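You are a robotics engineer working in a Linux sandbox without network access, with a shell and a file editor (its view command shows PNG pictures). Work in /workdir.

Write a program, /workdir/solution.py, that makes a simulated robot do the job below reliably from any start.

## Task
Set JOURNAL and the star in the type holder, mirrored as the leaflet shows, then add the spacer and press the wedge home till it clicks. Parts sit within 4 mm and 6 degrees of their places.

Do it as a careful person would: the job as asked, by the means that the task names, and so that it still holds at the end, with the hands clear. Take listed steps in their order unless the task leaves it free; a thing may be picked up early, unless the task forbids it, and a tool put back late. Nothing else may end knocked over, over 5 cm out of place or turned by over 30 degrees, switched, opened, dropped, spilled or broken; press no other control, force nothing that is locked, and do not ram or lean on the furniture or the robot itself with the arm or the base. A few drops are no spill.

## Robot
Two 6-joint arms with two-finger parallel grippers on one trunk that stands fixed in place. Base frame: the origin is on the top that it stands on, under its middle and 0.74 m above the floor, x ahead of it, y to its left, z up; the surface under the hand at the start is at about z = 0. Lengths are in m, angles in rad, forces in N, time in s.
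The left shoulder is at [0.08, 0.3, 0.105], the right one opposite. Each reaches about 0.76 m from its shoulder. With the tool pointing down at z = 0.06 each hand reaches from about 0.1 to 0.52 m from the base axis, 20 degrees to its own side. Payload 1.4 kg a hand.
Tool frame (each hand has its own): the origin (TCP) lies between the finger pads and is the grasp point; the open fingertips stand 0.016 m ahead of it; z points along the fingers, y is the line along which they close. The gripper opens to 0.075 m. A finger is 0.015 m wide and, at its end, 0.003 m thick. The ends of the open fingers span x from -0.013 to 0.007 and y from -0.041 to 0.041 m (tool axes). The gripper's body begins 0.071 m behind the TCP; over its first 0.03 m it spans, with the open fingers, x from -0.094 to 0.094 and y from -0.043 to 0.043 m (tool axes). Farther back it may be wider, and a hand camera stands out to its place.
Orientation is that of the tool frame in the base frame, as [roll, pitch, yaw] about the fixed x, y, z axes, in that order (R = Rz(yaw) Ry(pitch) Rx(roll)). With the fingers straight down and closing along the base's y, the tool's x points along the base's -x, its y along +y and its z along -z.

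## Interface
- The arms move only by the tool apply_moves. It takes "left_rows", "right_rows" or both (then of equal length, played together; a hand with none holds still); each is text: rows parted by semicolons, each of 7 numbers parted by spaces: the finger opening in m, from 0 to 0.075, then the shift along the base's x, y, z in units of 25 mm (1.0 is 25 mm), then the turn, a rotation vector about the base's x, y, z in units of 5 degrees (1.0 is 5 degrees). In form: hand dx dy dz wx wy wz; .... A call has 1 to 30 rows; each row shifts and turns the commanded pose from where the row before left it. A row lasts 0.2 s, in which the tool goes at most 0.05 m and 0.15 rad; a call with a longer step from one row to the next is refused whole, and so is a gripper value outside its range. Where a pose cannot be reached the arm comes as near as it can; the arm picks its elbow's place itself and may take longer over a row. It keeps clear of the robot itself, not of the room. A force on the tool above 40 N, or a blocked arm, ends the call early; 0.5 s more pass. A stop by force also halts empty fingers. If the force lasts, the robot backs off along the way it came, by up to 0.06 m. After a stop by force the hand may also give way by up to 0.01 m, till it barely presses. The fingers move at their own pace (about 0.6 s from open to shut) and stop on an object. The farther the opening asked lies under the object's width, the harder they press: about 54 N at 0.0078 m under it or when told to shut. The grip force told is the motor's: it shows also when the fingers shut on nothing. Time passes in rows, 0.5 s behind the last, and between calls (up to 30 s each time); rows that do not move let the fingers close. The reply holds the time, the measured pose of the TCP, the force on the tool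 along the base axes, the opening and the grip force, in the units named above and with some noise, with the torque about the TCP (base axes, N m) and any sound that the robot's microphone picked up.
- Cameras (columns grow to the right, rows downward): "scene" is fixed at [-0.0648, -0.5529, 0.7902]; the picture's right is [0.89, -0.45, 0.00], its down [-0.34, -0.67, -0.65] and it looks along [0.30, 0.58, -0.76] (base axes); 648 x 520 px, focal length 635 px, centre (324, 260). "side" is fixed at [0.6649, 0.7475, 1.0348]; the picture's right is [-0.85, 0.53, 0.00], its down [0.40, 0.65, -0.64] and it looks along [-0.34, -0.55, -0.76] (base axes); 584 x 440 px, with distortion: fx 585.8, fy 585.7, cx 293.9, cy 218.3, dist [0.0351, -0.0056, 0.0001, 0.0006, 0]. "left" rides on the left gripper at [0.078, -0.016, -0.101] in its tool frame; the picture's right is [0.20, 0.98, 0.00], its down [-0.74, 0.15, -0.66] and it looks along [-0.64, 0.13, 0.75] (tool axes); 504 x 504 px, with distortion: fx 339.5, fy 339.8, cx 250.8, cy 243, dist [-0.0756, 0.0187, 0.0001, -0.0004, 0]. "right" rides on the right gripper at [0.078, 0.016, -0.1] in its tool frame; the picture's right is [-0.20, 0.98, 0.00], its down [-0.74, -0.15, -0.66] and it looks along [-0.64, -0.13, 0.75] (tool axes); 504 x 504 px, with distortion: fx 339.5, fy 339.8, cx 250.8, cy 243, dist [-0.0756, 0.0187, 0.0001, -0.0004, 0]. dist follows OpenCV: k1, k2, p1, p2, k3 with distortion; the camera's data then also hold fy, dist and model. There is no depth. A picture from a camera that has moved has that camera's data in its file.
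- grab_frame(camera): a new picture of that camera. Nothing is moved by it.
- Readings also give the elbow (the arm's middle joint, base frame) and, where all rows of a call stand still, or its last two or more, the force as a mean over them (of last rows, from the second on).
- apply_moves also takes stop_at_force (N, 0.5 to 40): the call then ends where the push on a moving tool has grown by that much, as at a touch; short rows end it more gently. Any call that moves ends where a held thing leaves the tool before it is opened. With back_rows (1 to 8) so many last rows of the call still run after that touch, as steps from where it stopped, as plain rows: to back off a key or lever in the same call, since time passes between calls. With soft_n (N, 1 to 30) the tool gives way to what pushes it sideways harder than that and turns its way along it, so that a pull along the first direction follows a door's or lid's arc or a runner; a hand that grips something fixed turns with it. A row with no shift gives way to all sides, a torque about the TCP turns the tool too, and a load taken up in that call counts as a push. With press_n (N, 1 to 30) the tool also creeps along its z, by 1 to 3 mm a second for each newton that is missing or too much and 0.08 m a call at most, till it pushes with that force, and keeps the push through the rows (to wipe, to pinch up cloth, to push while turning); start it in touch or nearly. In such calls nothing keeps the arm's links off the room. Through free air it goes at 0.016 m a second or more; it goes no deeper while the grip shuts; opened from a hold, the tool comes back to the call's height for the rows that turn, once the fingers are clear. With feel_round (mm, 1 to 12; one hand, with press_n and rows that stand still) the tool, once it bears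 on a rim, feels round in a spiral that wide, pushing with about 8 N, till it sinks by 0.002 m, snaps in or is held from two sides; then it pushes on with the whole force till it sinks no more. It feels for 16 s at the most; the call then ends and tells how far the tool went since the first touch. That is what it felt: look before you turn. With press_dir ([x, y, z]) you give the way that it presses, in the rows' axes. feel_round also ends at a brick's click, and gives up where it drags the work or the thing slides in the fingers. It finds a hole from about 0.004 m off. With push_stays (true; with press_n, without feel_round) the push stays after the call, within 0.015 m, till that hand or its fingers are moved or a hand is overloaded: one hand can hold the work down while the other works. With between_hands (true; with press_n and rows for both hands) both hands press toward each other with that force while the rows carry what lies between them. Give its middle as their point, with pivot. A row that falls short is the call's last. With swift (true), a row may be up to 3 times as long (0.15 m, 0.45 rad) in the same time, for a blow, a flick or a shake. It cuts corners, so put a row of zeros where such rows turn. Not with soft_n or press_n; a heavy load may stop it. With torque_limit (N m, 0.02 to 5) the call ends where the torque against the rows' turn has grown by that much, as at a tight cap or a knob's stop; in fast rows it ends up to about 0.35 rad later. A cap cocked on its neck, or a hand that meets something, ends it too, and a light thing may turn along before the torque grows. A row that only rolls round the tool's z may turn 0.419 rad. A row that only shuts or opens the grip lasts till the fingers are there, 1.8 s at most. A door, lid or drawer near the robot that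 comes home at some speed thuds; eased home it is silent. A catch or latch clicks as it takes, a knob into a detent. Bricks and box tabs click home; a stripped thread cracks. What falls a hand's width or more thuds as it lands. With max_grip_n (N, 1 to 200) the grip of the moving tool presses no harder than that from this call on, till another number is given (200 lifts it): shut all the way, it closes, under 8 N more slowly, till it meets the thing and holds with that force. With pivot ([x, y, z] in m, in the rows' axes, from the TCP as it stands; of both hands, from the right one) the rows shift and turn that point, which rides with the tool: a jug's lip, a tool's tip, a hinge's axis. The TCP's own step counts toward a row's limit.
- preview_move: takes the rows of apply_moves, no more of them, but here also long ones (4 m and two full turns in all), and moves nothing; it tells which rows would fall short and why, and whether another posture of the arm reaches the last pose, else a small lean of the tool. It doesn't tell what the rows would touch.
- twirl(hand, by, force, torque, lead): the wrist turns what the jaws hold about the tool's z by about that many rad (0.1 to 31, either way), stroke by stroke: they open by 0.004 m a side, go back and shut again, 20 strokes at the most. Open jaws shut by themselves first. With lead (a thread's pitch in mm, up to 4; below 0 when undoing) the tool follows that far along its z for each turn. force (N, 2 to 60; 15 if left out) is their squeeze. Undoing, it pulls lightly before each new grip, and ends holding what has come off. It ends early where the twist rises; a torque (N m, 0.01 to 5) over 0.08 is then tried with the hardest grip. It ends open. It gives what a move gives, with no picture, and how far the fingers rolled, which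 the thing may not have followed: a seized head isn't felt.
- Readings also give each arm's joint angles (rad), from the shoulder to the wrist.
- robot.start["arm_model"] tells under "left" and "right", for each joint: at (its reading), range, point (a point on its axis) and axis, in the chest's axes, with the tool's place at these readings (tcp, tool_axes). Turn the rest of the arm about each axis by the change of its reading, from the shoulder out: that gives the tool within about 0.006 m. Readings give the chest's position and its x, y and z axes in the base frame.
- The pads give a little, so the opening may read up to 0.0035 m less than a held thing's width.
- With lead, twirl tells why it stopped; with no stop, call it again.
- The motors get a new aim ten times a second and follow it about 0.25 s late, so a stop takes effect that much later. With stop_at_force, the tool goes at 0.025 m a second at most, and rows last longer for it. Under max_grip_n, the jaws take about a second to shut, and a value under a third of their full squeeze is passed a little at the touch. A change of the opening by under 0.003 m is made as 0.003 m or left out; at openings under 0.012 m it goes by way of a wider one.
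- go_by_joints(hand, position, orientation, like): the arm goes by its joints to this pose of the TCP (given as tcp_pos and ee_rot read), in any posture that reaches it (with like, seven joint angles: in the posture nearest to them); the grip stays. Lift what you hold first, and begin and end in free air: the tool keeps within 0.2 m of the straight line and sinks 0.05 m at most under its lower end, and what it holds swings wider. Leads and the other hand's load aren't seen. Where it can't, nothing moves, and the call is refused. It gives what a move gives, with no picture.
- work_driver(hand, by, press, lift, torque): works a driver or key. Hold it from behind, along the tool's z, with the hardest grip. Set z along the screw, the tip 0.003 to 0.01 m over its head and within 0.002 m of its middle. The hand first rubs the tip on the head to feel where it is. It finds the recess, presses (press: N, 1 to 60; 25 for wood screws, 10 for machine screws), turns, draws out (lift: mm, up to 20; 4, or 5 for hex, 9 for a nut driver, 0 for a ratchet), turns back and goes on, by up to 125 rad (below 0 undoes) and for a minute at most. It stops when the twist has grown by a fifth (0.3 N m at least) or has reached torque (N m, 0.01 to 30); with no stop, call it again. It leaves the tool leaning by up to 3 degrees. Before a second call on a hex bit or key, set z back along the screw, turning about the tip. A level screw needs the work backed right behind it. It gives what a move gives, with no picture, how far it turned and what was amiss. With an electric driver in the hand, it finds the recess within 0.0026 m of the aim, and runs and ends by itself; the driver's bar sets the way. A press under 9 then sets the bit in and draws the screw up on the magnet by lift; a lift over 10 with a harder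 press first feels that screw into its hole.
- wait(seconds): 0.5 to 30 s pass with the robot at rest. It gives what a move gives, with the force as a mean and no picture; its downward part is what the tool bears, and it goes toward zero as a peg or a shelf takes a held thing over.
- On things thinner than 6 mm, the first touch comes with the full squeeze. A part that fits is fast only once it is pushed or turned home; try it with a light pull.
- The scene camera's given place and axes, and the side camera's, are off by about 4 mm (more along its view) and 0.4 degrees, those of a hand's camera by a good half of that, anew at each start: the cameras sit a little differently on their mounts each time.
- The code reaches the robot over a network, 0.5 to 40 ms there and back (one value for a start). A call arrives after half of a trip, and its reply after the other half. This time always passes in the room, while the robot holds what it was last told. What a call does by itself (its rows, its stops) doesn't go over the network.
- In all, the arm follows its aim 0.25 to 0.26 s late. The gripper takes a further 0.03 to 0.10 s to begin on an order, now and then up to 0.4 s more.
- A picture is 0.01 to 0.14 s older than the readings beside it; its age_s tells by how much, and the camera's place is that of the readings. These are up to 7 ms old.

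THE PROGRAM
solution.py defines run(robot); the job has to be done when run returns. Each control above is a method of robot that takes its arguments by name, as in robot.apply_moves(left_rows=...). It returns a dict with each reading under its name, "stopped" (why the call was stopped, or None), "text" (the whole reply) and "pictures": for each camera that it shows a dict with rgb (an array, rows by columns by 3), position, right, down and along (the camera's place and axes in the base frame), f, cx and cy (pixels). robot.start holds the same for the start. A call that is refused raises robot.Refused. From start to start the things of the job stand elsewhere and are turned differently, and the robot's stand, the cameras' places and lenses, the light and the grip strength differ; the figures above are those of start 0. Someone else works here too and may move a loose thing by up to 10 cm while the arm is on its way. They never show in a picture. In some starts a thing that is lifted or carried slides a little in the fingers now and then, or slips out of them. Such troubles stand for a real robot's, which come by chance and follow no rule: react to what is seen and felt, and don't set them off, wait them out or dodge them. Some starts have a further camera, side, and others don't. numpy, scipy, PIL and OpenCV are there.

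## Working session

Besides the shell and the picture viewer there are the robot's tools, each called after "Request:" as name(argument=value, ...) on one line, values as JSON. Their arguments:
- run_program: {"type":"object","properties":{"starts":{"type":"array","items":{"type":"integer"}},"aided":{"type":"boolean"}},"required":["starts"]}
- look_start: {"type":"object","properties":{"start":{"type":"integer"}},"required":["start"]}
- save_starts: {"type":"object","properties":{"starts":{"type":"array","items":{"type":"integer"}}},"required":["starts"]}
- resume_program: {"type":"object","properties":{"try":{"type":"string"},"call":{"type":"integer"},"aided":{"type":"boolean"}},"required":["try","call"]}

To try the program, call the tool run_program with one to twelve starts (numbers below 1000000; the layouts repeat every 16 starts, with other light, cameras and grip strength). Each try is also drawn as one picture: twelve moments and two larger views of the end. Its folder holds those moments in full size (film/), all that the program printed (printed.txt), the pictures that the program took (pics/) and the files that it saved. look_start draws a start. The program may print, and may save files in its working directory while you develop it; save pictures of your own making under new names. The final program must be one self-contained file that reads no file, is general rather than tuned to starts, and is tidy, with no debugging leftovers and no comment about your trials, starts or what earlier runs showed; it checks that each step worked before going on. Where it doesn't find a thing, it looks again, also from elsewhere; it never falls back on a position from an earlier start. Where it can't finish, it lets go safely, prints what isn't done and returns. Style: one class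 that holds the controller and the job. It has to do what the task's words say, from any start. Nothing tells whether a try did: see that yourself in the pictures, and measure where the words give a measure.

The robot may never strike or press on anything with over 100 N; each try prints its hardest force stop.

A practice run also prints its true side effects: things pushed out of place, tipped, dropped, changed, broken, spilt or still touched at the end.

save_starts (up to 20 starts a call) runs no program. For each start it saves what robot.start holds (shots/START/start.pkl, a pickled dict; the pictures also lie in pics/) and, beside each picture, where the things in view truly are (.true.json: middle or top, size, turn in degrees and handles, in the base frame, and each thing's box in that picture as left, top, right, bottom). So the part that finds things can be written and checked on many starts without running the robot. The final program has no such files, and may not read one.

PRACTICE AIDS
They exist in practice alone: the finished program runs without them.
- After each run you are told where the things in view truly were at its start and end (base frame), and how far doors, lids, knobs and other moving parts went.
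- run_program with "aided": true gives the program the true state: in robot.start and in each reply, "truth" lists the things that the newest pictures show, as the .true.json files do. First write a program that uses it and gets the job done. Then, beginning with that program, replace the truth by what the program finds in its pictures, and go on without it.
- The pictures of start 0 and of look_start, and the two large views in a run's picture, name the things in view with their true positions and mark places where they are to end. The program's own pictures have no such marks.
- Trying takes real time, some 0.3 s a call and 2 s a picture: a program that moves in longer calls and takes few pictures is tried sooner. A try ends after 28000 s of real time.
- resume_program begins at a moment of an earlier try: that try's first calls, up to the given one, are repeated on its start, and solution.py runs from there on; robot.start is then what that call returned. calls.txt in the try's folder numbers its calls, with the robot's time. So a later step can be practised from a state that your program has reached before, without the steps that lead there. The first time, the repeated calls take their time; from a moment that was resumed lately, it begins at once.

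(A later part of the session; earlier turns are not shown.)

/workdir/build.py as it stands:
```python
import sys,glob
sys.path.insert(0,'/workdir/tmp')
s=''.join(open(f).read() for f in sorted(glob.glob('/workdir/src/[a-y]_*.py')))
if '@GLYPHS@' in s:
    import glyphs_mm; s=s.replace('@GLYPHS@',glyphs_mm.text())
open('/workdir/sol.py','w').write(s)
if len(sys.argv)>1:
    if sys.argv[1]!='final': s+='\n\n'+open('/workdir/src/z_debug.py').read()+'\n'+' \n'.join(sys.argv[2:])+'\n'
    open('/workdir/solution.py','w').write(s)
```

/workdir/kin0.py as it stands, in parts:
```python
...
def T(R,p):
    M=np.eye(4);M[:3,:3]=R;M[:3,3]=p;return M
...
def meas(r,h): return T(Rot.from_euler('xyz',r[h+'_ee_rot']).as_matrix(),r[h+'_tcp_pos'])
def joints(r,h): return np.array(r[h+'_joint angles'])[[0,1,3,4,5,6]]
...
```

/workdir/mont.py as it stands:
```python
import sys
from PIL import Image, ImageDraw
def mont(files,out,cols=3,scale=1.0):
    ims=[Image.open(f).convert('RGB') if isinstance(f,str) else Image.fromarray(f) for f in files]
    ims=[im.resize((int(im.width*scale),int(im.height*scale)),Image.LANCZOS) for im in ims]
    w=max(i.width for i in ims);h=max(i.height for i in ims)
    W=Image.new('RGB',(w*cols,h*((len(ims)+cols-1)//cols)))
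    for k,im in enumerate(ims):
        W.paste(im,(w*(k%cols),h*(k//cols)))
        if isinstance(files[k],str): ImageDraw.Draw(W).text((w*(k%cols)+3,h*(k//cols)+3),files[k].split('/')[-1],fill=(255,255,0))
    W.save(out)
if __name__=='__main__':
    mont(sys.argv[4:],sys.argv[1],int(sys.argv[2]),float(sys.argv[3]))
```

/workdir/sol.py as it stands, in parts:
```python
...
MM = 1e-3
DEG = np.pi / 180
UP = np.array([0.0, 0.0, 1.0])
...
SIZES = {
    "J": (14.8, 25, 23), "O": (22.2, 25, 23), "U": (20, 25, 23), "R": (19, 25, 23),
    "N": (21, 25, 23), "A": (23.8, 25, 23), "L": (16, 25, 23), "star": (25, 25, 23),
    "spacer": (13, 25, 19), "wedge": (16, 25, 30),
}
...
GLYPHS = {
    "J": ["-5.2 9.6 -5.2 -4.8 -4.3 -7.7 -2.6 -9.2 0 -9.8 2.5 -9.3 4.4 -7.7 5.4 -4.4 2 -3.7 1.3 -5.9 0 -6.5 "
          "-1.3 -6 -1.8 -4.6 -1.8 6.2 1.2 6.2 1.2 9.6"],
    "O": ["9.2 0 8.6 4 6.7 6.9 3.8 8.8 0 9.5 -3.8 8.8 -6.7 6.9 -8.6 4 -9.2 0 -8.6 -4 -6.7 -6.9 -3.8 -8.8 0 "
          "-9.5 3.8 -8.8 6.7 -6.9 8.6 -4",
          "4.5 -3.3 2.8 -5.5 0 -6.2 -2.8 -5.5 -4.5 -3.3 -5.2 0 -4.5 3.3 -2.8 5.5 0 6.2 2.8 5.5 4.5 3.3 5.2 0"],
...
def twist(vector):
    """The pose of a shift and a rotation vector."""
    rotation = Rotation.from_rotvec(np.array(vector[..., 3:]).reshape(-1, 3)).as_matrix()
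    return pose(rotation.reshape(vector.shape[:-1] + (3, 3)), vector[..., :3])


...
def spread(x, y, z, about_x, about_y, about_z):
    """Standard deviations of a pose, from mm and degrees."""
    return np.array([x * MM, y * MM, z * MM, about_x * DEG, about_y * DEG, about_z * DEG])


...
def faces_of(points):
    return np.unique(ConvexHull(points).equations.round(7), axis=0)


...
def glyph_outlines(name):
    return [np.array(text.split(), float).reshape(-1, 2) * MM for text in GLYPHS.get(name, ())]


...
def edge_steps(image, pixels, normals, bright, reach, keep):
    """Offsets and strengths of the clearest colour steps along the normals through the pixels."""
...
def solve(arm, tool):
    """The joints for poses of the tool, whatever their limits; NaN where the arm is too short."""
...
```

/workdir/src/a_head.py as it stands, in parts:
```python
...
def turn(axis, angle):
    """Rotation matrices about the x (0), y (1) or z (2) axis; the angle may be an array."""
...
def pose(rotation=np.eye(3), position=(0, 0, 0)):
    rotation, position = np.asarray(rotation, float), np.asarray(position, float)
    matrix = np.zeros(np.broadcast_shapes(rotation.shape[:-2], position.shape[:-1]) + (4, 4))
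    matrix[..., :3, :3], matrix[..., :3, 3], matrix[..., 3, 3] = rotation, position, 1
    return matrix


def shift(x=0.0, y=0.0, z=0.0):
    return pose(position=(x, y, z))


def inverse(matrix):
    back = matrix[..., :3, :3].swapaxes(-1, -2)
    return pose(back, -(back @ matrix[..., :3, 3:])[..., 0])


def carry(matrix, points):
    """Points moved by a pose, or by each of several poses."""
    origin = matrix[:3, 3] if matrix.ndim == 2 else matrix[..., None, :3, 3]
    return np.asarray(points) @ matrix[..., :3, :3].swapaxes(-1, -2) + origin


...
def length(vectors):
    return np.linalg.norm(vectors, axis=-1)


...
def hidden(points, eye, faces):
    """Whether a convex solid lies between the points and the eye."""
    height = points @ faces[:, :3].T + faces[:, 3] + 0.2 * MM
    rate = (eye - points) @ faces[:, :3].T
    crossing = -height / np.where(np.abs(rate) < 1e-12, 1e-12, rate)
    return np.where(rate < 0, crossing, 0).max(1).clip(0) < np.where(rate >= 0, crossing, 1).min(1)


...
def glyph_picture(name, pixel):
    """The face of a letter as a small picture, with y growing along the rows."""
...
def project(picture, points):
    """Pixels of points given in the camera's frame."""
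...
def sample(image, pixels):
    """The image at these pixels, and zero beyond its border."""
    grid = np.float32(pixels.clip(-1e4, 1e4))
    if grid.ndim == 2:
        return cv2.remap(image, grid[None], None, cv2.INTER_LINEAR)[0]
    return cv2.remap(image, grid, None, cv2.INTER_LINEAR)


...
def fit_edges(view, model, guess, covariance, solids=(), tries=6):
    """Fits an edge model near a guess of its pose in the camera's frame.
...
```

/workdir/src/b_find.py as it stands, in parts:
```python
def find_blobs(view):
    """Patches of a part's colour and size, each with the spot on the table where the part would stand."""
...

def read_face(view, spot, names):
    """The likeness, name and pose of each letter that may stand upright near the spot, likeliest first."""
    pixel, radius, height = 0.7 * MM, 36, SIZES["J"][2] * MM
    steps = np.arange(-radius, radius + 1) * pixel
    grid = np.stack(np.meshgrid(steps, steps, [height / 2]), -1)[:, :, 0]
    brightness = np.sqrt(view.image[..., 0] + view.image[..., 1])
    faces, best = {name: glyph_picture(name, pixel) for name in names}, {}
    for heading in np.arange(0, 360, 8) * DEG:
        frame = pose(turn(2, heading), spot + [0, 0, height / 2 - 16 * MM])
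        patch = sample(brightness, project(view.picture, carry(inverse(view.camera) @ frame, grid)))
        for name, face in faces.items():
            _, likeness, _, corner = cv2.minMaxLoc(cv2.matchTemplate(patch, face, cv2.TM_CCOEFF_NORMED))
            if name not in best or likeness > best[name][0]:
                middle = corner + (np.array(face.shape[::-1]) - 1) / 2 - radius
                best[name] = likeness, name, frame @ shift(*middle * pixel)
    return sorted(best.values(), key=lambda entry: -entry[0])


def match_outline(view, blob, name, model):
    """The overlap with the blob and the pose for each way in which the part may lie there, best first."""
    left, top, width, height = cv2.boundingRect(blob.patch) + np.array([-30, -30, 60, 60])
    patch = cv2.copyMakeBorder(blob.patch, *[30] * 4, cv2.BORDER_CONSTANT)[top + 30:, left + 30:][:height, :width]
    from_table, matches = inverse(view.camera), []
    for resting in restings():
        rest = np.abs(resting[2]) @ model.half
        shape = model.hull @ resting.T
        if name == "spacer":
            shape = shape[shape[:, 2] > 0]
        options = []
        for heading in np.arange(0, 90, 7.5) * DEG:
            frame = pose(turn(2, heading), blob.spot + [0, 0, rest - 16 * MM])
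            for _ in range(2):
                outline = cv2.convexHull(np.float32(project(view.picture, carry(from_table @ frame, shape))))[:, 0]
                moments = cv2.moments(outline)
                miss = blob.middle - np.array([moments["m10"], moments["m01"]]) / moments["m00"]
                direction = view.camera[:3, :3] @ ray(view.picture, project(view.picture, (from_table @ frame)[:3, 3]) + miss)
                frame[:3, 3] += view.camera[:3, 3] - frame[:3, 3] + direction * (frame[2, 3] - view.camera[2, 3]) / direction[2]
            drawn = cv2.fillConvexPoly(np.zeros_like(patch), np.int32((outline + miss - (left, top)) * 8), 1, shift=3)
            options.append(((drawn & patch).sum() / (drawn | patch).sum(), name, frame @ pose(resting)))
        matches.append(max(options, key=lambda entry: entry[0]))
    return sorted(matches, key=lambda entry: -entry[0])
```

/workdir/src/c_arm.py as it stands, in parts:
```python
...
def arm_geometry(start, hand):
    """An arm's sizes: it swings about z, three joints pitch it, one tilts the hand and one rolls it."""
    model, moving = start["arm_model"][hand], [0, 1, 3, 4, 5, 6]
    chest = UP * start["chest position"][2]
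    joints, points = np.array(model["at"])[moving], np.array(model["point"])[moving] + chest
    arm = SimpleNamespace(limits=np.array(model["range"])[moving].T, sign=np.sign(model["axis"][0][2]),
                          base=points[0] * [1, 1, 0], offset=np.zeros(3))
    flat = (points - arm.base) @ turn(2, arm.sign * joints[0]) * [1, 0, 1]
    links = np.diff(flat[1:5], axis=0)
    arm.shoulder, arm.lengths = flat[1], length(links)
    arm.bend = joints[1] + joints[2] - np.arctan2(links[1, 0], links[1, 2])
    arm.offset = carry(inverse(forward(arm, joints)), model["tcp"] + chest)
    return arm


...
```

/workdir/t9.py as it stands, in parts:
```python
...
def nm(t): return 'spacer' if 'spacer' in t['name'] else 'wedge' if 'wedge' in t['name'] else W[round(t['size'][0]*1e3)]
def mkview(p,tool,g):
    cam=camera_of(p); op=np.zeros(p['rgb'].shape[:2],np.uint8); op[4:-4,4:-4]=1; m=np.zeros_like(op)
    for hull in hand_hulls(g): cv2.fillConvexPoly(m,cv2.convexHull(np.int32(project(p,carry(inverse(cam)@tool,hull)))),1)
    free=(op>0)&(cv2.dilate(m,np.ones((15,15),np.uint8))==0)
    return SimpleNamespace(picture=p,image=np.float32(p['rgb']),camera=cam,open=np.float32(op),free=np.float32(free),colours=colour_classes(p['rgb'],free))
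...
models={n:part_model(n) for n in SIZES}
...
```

View /workdir/tmp/a.png

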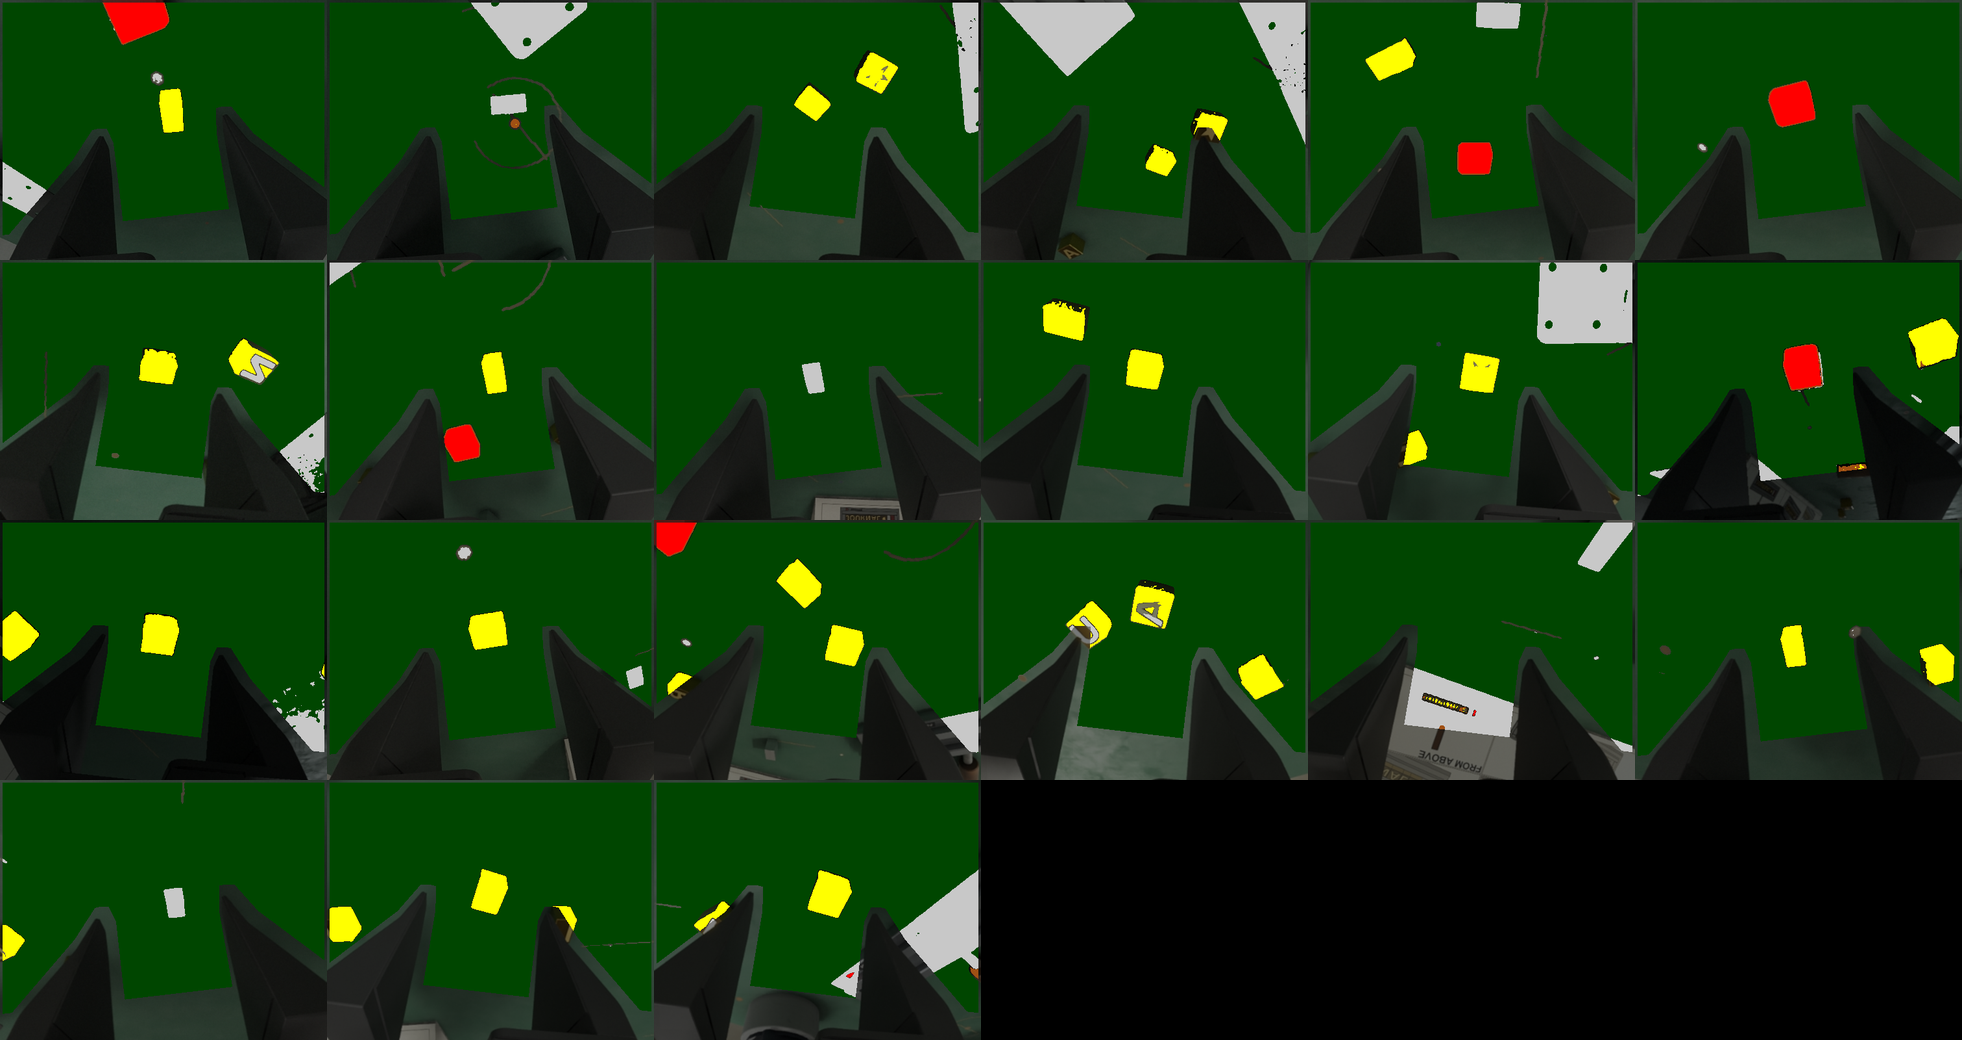

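```bash
cd /workdir && python3 - <<'E'
s=open('src/c_arm.py').read()
a='''    arm.shoulder, arm.lengths = flat[1], length(links)
'''
b='''    arm.shoulder = flat[1]
    arm.lengths = np.r_[length(links[:2]), links[2] @ turn(1, joints[1:4].sum()) @ UP]
'''
assert a in s; open('src/c_arm.py','w').write(s.replace(a,b))
s=open('src/b_find.py').read()
a=s.index('def read_face'); b=s.index('def match_outline')
s=s[:a]+'''def read_face(view, spot, names):
    """The likeness, name and pose of the letters that may stand upright near the spot, likeliest first."""
    pixel, radius, height = 0.7 * MM, 32, SIZES["J"][2] * MM
    steps = np.arange(-radius, radius + 1) * pixel
    grid = np.stack(np.meshgrid(steps, steps, [height / 2]), -1)[:, :, 0]
    brightness = np.sqrt(view.image[..., 0] + view.image[..., 1])
    faces, matches = {name: glyph_picture(name, pixel) for name in names}, {name: [] for name in names}
    for heading in np.arange(0, 360, 6) * DEG:
        frame = pose(turn(2, heading), spot + [0, 0, height / 2 - 16 * MM])
        patch = sample(brightness, project(view.picture, carry(inverse(view.camera) @ frame, grid)))
        for name, face in faces.items():
            _, likeness, _, corner = cv2.minMaxLoc(cv2.matchTemplate(patch, face, cv2.TM_CCOEFF_NORMED))
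            middle = corner + (np.array(face.shape[::-1]) - 1) / 2 - radius
            matches[name].append((likeness, name, frame @ shift(*middle * pixel)))
    peaks = [ring[i] for ring in matches.values() for i in range(-1, len(ring) - 1)
             if ring[i - 1][0] < ring[i][0] >= ring[i + 1][0]]
    return sorted(peaks, key=lambda match: -match[0])


def sight_spread(place, across, along, tilt, swivel, up):
    """The covariance of a pose in the camera's frame, from its spread across and along the line of sight
    and from that of its tilt and of its turn about up."""
    sight, up = place[:3, :3].T @ place[:3, 3], place[:3, :3].T @ up
    covariance = np.diag([across] * 3 + [tilt] * 3) ** 2
    covariance[:3, :3] += np.outer(sight, sight) * along ** 2
    covariance[3:, 3:] += np.outer(up, up) * swivel ** 2
    return covariance


'''+s[b:]
open('src/b_find.py','w').write(s)
E
python3 build.py && cat > t10.py <<'E'
from t9 import *
import sys
def overlay(v,model,place,s=5,r=42):
    p=v.picture; c=np.int32(project(p,place[:3,3])); P=carry(place,model.points); fr=inverse(place)
    vis=~hidden(model.points,fr[:3,3],model.solids[0]); px=project(p,P)[vis]
    im=cv2.getRectSubPix(p['rgb'],(2*r+1,2*r+1),(float(c[0]),float(c[1]))); im=np.uint8(255*(im/im.max())**.7)
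    im=cv2.resize(im,None,fx=s,fy=s,interpolation=cv2.INTER_CUBIC)
    for q in px: cv2.circle(im,np.int32(((q-c+r+.5)*s-.5)*8),6,(0,255,255),-1,cv2.LINE_AA,3)
    return im
def recog(v,b,n):
    R=read_face(v,b.spot,list(GLYPHS)) if n in GLYPHS else match_outline(v,b,n,models[n])
    R=[r for r in R if r[0]>R[0][0]-.06][:8]; F=[]
    for lk,name,M in R:
        g=inverse(v.camera)@M
        f=fit_edges(v,models[name],g,sight_spread(g,1*MM,.04,3*DEG,3*DEG,v.camera[2,:3]),[(None,models[name].solids[0])])
        if f: F.append((f.score,name,f,lk))
    return sorted(F,key=lambda x:-x[0])
if __name__=='__main__':
  out=[];ims={}
  for st in (0,4,5,9,13,22):
    L=[l for l in pickle.load(open(f'runs/007_start{st}/log.pkl','rb')) if isinstance(l['tag'],tuple)]; o=[]; t0=time.time()
    for i,l in enumerate(L):
        t=l['tag'][1]; n=nm(t); v=mkview(l['pic'],meas(l['read'],l['cam']),.075)
        B=sorted([b for b in find_blobs(v) if length((b.spot-t['centre'])[:2])<.035 and b.colour=={'spacer':'grey','wedge':'red'}.get(n,'brass')],key=lambda b:length(b.spot-t['centre']))
        if not B: continue
        F=recog(v,B[0],n); f=F[0][2]; M=v.camera@f.pose
        alt=[x for x in F if x[1]!=F[0][1] or (x[2].pose[:3,2]@f.pose[:3,2]<.5 if n=='wedge' else abs(x[2].pose[:3,0]@f.pose[:3,0])<.9)]
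        o.append('%s%s %.2f/%.2f'%(n[:2],'' if n==F[0][1] else '!'+F[0][1],F[0][0],alt[0][0] if alt else 0)+(' %d'%((np.arctan2(M[1,2],M[0,2])/DEG-t['yaw']+180)%360-180) if n=='wedge' else ''))
        if n==F[0][1]: out.append((st,i,n,l['pic'],f.pose))
        if i%3==1 or n=='wedge': ims.setdefault(n,[]).append(overlay(v,models[F[0][1]],f.pose,4))
    print(st,round((time.time()-t0)/len(L),2),'|'.join(o))
  pickle.dump(out,open('tmp/rec.pkl','wb')); mont([ims[n][1] for n in SIZES]+ims['wedge'][::2][:8],'tmp/a.png',6,.95)
E
python3 t10.py
```

```text
[264.02 252.28  73.96] [ 44.01   0.02 166.32] [ 20.    0.  105.4] 7.083205688651617e-10 3.1086244689504383e-15
[264.04 252.26  73.93] [ 44.05  -0.01 166.28] [ 20.    0.  105.4] 4.965648614518869e-09 4.440892098500626e-15
0 0.1 J 0.81/0.00|J 0.84/0.00|J 0.79/0.00|O 0.76/0.00|O 0.81/0.00|O 0.89/0.00|R 0.82/0.00|R 0.81/0.00|R 0.80/0.00|sp 0.90/0.00|we 0.82/0.67 174|we 0.80/0.68 175|we 0.79/0.68 175|U 0.85/0.00|U 0.85/0.00|U 0.81/0.00|N 0.83/0.00|N 0.81/0.00|N 0.78/0.00|A 0.77/0.00|A 0.77/0.00|A 0.84/0.00|L 0.80/0.00|L 0.77/0.00|L 0.68/0.00
4 0.09 R 0.85/0.00|R 0.78/0.00|R 0.85/0.00|sp 0.66/0.00|sp 0.77/0.00|sp 0.61/0.00|we 0.78/0.75 -177|we 0.71/0.65 -178|we 0.72/0.63 -177|N 0.78/0.00|N 0.77/0.00|N 0.79/0.00|A 0.86/0.00|A 0.86/0.00|A 0.74/0.00|L 0.74/0.00|L 0.70/0.00|L 0.66/0.00|st 0.70/0.41|st 0.67/0.42
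5 0.1 J 0.78/0.00|J 0.77/0.00|J 0.85/0.00|O 0.79/0.37|O 0.80/0.36|O 0.83/0.00|R 0.73/0.00|R 0.75/0.00|R 0.82/0.00|sp 0.74/0.00|sp 0.80/0.00|sp 0.67/0.00|we 0.71/0.68 177|we 0.75/0.66 177|we 0.76/0.70 177|U 0.69/0.00|U 0.69/0.00|U 0.77/0.00|N 0.76/0.00|N 0.75/0.00|N 0.82/0.00|A 0.71/0.00|A 0.77/0.00|A 0.79/0.00|L 0.73/0.00|L 0.69/0.00|L 0.72/0.00|st 0.73/0.40|st 0.78/0.45|st 0.76/0.50
9 0.1 we 0.74/0.71 179|we 0.73/0.71 178|we 0.78/0.73 179|U 0.80/0.00|U 0.79/0.00|U 0.75/0.00|N 0.80/0.00|N 0.80/0.00|N 0.82/0.00|A 0.76/0.00|A 0.83/0.00|A 0.74/0.00|st 0.75/0.00|st 0.74/0.00|st 0.80/0.59
13 0.11 R 0.77/0.00|R 0.78/0.00|R 0.84/0.00|we 0.81/0.74 178|we 0.83/0.70 177|we 0.81/0.69 178|J 0.73/0.00|J 0.72/0.00|J 0.65/0.00|O 0.73/0.43|O 0.67/0.49|O!J 0.76/0.00|U 0.74/0.00|U 0.71/0.00|U 0.70/0.00|N 0.73/0.00|N 0.75/0.00|N 0.80/0.00|A 0.67/0.00|A 0.72/0.00|A 0.71/0.00|L 0.65/0.00|L 0.85/0.00|L 0.84/0.00|st 0.67/0.00|st 0.69/0.61|st 0.71/0.45
22 0.14 J 0.68/0.00|J 0.64/0.00|J 0.69/0.00|O 0.71/0.00|O 0.73/0.00|O 0.67/0.00|R 0.69/0.00|R 0.72/0.00|R 0.71/0.00|sp 0.82/0.00|sp 0.89/0.00|sp 0.70/0.00|we 0.75/0.63 178|we 0.78/0.69 178|we 0.76/0.66 178|U 0.66/0.00|U 0.68/0.00|U 0.69/0.00|N 0.72/0.00|N 0.70/0.00|N 0.77/0.00|A 0.73/0.00|A 0.74/0.00|A 0.74/0.00|L 0.70/0.00|L 0.70/0.00|L 0.74/0.00|st 0.60/0.40|st 0.65/0.41|st 0.69/0.42
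```

View /workdir/tmp/a.png

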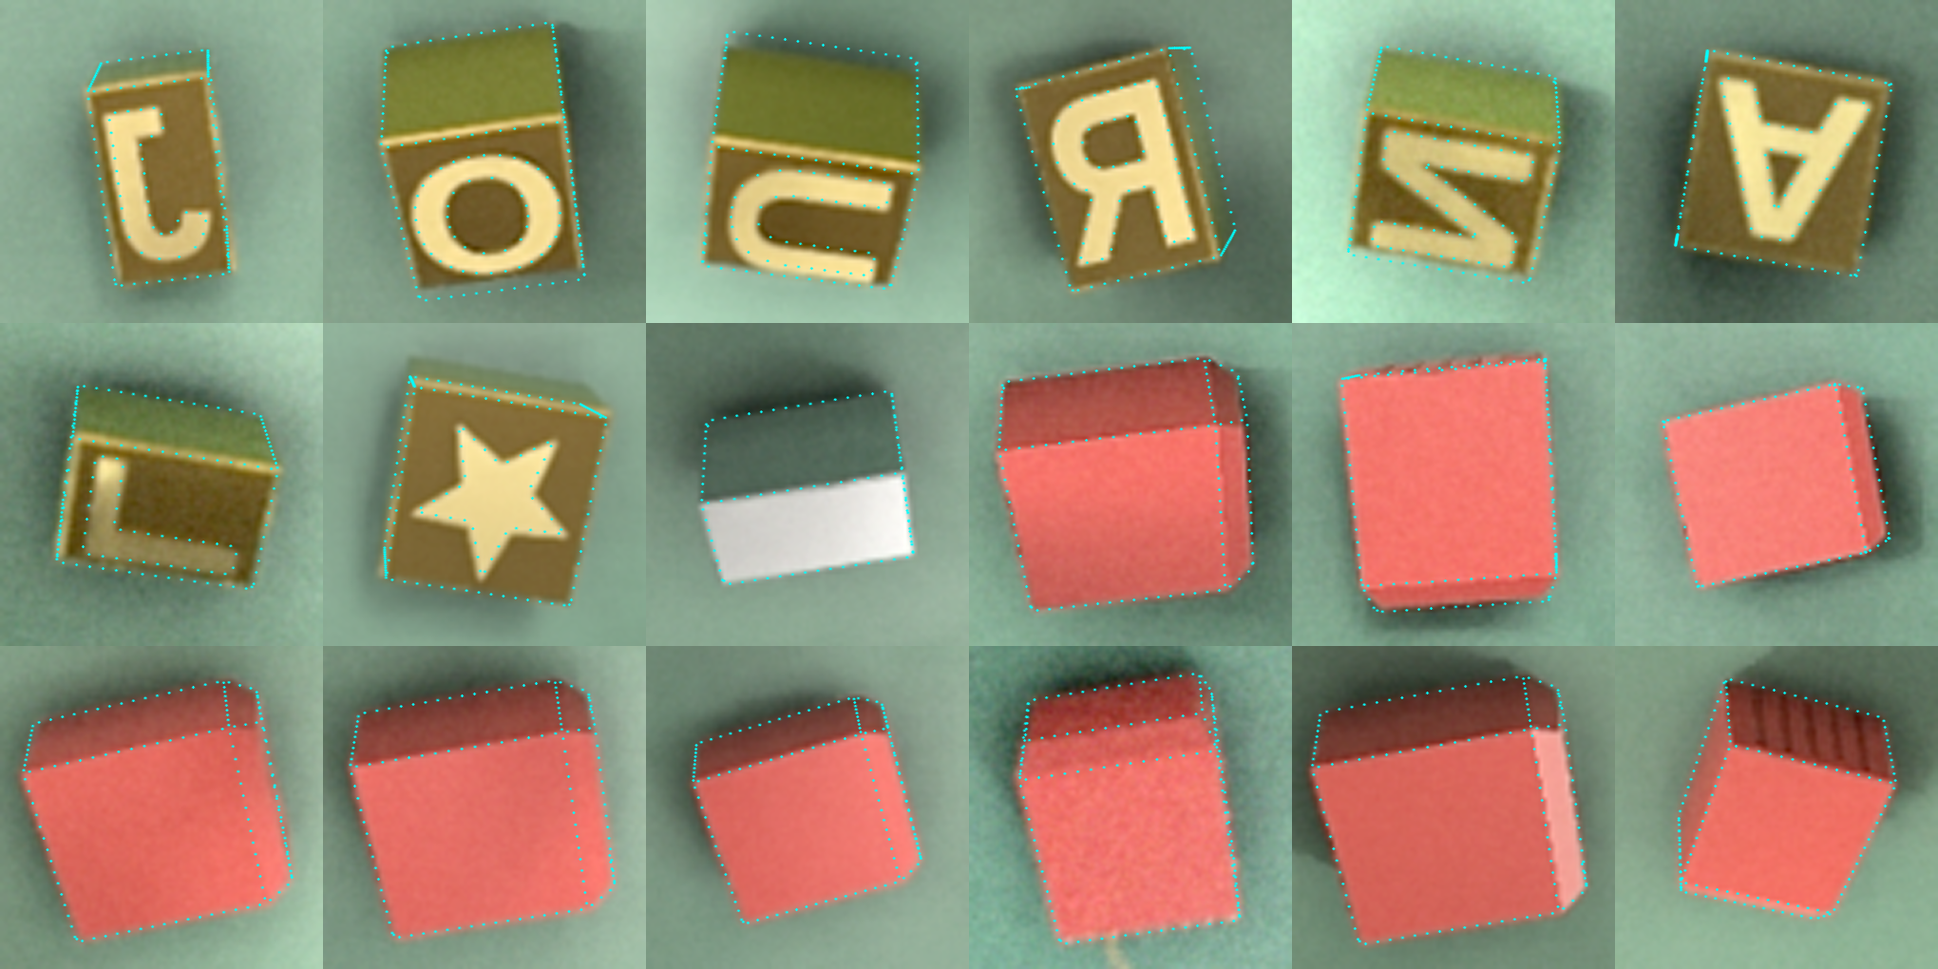

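```bash
cd /workdir && cat > tmp/r.py <<'E'
import sys; sys.path.insert(0,'/workdir')
import pickle,numpy as np
from sol import *
from mont import mont
R=pickle.load(open('tmp/rec.pkl','rb')); ims=[]
R=sorted([r for r in R if r[0] in(0,5,13) and r[2] in GLYPHS],key=lambda r:length(r[4][:3,3]))
for st,i,n,p,M in R[:24:3]:
    c=project(p,M[:3,3]); im=cv2.getRectSubPix(p['rgb'],(90,90),tuple(map(float,np.round(c)+.5)))
    ims.append(cv2.resize(np.uint8(255*(im/im.max())**.7),None,fx=5.3,fy=5.3,interpolation=cv2.INTER_LANCZOS4)); print(st,n,length(M[:3,3]).round(3))
mont(ims,'tmp/a.png',4)
E
python3 tmp/r.py
```

```text
13 L 0.159
0 U 0.165
13 A 0.169
13 N 0.17
13 R 0.171
13 U 0.171
5 U 0.172
0 O 0.172
```

View /workdir/tmp/a.png

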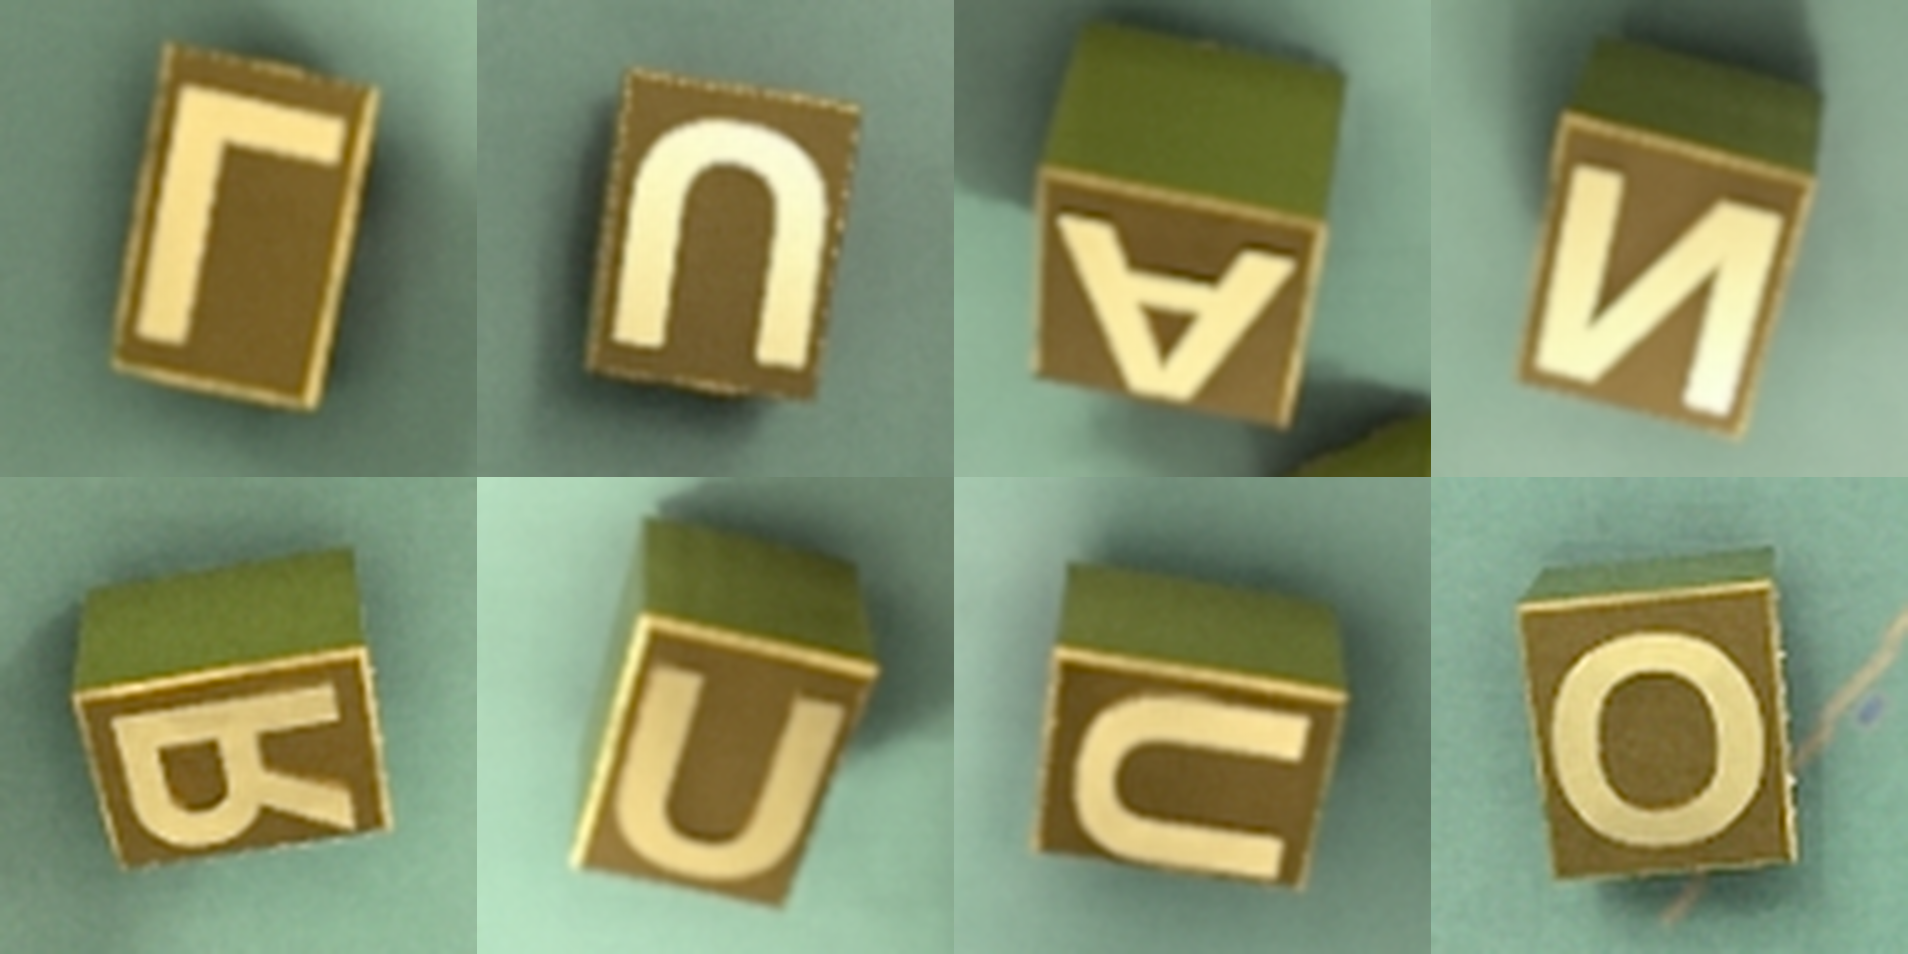

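```bash
cd /workdir && cat > tmp/ba.py <<'E'
import sys; sys.path.insert(0,'/workdir')
import pickle,numpy as np
from sol import *
from mont import mont
np.set_printoptions(suppress=True,precision=2,linewidth=200)
R=pickle.load(open(sys.argv[1] if len(sys.argv)>1 else 'tmp/rec.pkl','rb'))
par={'shared':np.array([9.0,.6,.3,0.,0.])}  # top z, bevel, bottom bevel, bloom px, rim bloom
sdv={'shared':np.array([2,.5,1,.5,.5])}
for n in GLYPHS: par[n]=np.r_[SIZES[n][0],np.concatenate(glyph_outlines(n)).ravel()/MM]; sdv[n]=np.r_[.3,np.full(len(par[n])-1,.35)]
par['spacer']=np.array([13.,19,0]); sdv['spacer']=np.array([.3,.3,.3])
par['wedge']=np.array([16.,30,5.5,11.3,4]); sdv['wedge']=np.array([.3,.3,1,1,1])
sq=np.array([(1,1,1),(-1,1,1),(-1,-1,1),(1,-1,1)])
def segs(n,sh,p):
    w=p[0]/2
    if n=='wedge': lv=[(p[2],p[3],-p[1]/2),(w,12.5,p[4]-p[1]/2),(w,12.5,p[1]/2)]
    elif n=='spacer': lv=[(w,12.5,-p[1]/2),(w,12.5,p[1]/2)]
    else: lv=[(w,12.5,-11.5+sh[2]),(w,12.5,sh[0]-sh[1]),(w-sh[1],12.5-sh[1],sh[0])]
    rings=np.array(lv)[:,None]*sq; S=[]
    for k,r in enumerate(rings):
        for i in range(4): S.append((r[i],r[i-1],3) if n in GLYPHS and k==2 else (r[i-1],r[i],2 if n in GLYPHS and k==1 else 0))
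    for a,b in zip(rings,rings[1:2] if n in GLYPHS else rings[1:]): S+=[(x,y,0) for x,y in zip(a,b)]
    k=1
    for o in glyph_outlines(n):
        r=np.c_[p[k:k+o.size].reshape(-1,2),np.full(len(o),11.5)]; k+=o.size; S+=[(r[i-1],r[i],1) for i in range(len(r))]
    return np.array([s[0] for s in S])*MM,np.array([s[1] for s in S])*MM,np.array([s[2] for s in S]),rings.reshape(-1,3)*MM
samp={}
for n in SIZES:
    A,B,_,_=segs(n,par['shared'],par[n]); c=np.maximum(1,(length(B-A)/.0012).astype(int))
    samp[n]=(np.repeat(np.arange(len(c)),c),np.concatenate([(np.arange(k)+.5)/k for k in c]))
def pts(n,sh,p):
    A,B,F,H=segs(n,sh,p); i,t=samp[n]; return A[i]+t[:,None]*(B-A)[i],((B-A)/length(B-A)[:,None])[i],F[i],H
keys=list(par); off=dict(zip(keys,np.cumsum([0]+[len(par[k]) for k in keys]))); N=sum(len(v) for v in par.values()); p0={k:v.copy() for k,v in par.items()}
poses=[r[4].copy() for r in R]; imgs=[np.float32(r[3]['rgb']) for r in R]
for it,wd in enumerate([2,2,1.5,1.5,1,1,.8,.7,.6,.5,.5,.5,.4,.4,.4]):
    H=np.zeros((N,N)); g=np.zeros(N); back=[]; stat={}
    D={}
    for n in SIZES:
        P,Dv,F,hull=pts(n,par['shared'],par[n]); ex=[]
        for j in range(5): d=par['shared'].copy(); d[j]+=.01; ex.append(pts(n,d,par[n])[0])
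        for j in range(len(par[n])): d=par[n].copy(); d[j]+=.01; ex.append(pts(n,par['shared'],d)[0])
        D[n]=(P,Dv,F,faces_of(hull),np.array(ex))
    for k,(st,i,n,p,_) in enumerate(R):
        P,Dv,F,faces,ex=D[n]; M=poses[k]; vis=~hidden(P,inverse(M)[:3,3],faces)
        P,Dv,F,ex=P[vis],Dv[vis],F[vis],ex[:,vis]; px=project(p,carry(M,P)); al=project(p,carry(M,P+Dv*MM))-px
        nr=al[:,::-1]*[1,-1]/length(al)[:,None]
        o,s=edge_steps(imgs[k],px,nr,F>0,4,3); o=o+(F==1)[:,None]*par['shared'][3]+(F>1)[:,None]*par['shared'][4]
        w=s*np.exp(-.5*(o/wd)**2); t=w.sum(1); r=(w*o).sum(1)/np.maximum(t,1e-9); W=t/(t+.15)/wd**2*.3*np.where(F==1,1,.5)
        Jp=((project(p,carry(M@twist(np.eye(6)*1e-5),P))-px)*nr).sum(-1).T/1e-5
        Jm=((project(p,carry(M,ex))-px)*nr).sum(-1).T/.01; Jm[:,3]=-1.*(F==1); Jm[:,4]=-1.*(F>1)
        A=Jp.T@(Jp*W[:,None])+np.diag(spread(5,5,5,3,3,3)**-2.); B=Jp.T@(Jm*W[:,None]); Ai=np.linalg.inv(A); bp=Jp.T@(W*r)
        ix=np.r_[0:5,off[n]:off[n]+len(par[n])]
        H[np.ix_(ix,ix)]+=Jm.T@(Jm*W[:,None])-B.T@Ai@B; g[ix]+=Jm.T@(W*r)-B.T@Ai@bp; back.append((ix,Ai,B,bp))
        for f in range(4): stat.setdefault((n in GLYPHS,f),[]).extend((s*np.exp(-.5*o**2)).max(1)[F==f])
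    sd=np.concatenate([sdv[k] for k in keys]); dx=np.concatenate([par[k]-p0[k] for k in keys])
    x=np.linalg.solve(H+np.diag(sd**-2.),g-dx/sd**2)
    for k in keys: par[k]=par[k]+x[off[k]:off[k]+len(par[k])]
    for k,(ix,Ai,B,bp) in enumerate(back): poses[k]=poses[k]@twist(Ai@(bp-B@x[ix]))
    if it%3==2: print(it,par['shared'],np.array([par[n][0] for n in GLYPHS]),par['spacer'],par['wedge'],{k:round(float(np.mean(v)),2) for k,v in stat.items() if v})
pickle.dump(par,open('tmp/par.pkl','wb'))
ims=[]
for n in SIZES:
    k=min((k for k in range(len(R)) if R[k][2]==n and R[k][0]!=9),key=lambda k:length(poses[k][:3,3])+.05*abs(poses[k][:3,2]@poses[k][:3,3]/length(poses[k][:3,3]))); p=R[k][3]; M=poses[k]; P,_,_,hull=pts(n,par['shared'],par[n])
    px=project(p,carry(M,P))[~hidden(P,inverse(M)[:3,3],faces_of(hull))]; c=np.round(project(p,M[:3,3])); r=38; s=5
    im=cv2.getRectSubPix(p['rgb'],(2*r+1,2*r+1),tuple(map(float,c))); im=cv2.resize(np.uint8(255*(im/im.max())**.7),None,fx=s,fy=s,interpolation=cv2.INTER_CUBIC)
    for q in px: cv2.circle(im,np.int32(((q-c+r+.5)*s-.5)*8),7,(0,0,255),-1,cv2.LINE_AA,3)
    ims.append(im)
mont(ims,'tmp/a.png',5)
E
time python3 tmp/ba.py
```

```text
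2 [ 9.86  0.91  0.97  0.1  -0.44] [14.92 22.26 19.85 18.68 20.82 23.61 16.23 24.89] [12.99 18.93  0.  ] [16.04 29.69  5.49 10.78  3.17] {(True, 0): 0.69, (True, 1): 0.94, (True, 2): 0.39, (True, 3): 0.74, (False, 0): 0.78}
5 [10.06  0.65  1.43  0.06  0.13] [14.81 22.26 19.8  18.58 20.83 23.48 16.16 24.71] [12.91 18.83  0.  ] [16.02 29.56  5.56 10.62  3.14] {(True, 0): 0.7, (True, 1): 0.95, (True, 2): 0.49, (True, 3): 0.79, (False, 0): 0.8}
8 [10.24  0.38  1.27  0.06  0.58] [14.71 22.21 19.89 18.52 20.94 23.46 16.22 24.66] [12.89 18.73  0.  ] [15.86 29.46  5.66 10.54  3.18] {(True, 0): 0.73, (True, 1): 0.96, (True, 2): 0.51, (True, 3): 0.82, (False, 0): 0.81}
11 [10.27  0.36  1.3   0.06  0.61] [14.79 22.19 19.89 18.51 20.97 23.45 16.26 24.66] [12.89 18.66  0.  ] [15.71 29.39  5.73 10.5   3.2 ] {(True, 0): 0.74, (True, 1): 0.96, (True, 2): 0.51, (True, 3): 0.82, (False, 0): 0.81}
14 [10.27  0.37  1.37  0.06  0.61] [14.81 22.18 19.86 18.51 20.96 23.44 16.28 24.66] [12.89 18.54  0.  ] [15.62 29.35  5.74 10.47  3.2 ] {(True, 0): 0.74, (True, 1): 0.96, (True, 2): 0.51, (True, 3): 0.83, (False, 0): 0.81}
real	0m5.300s
user	0m9.078s
sys	0m0.546s
```

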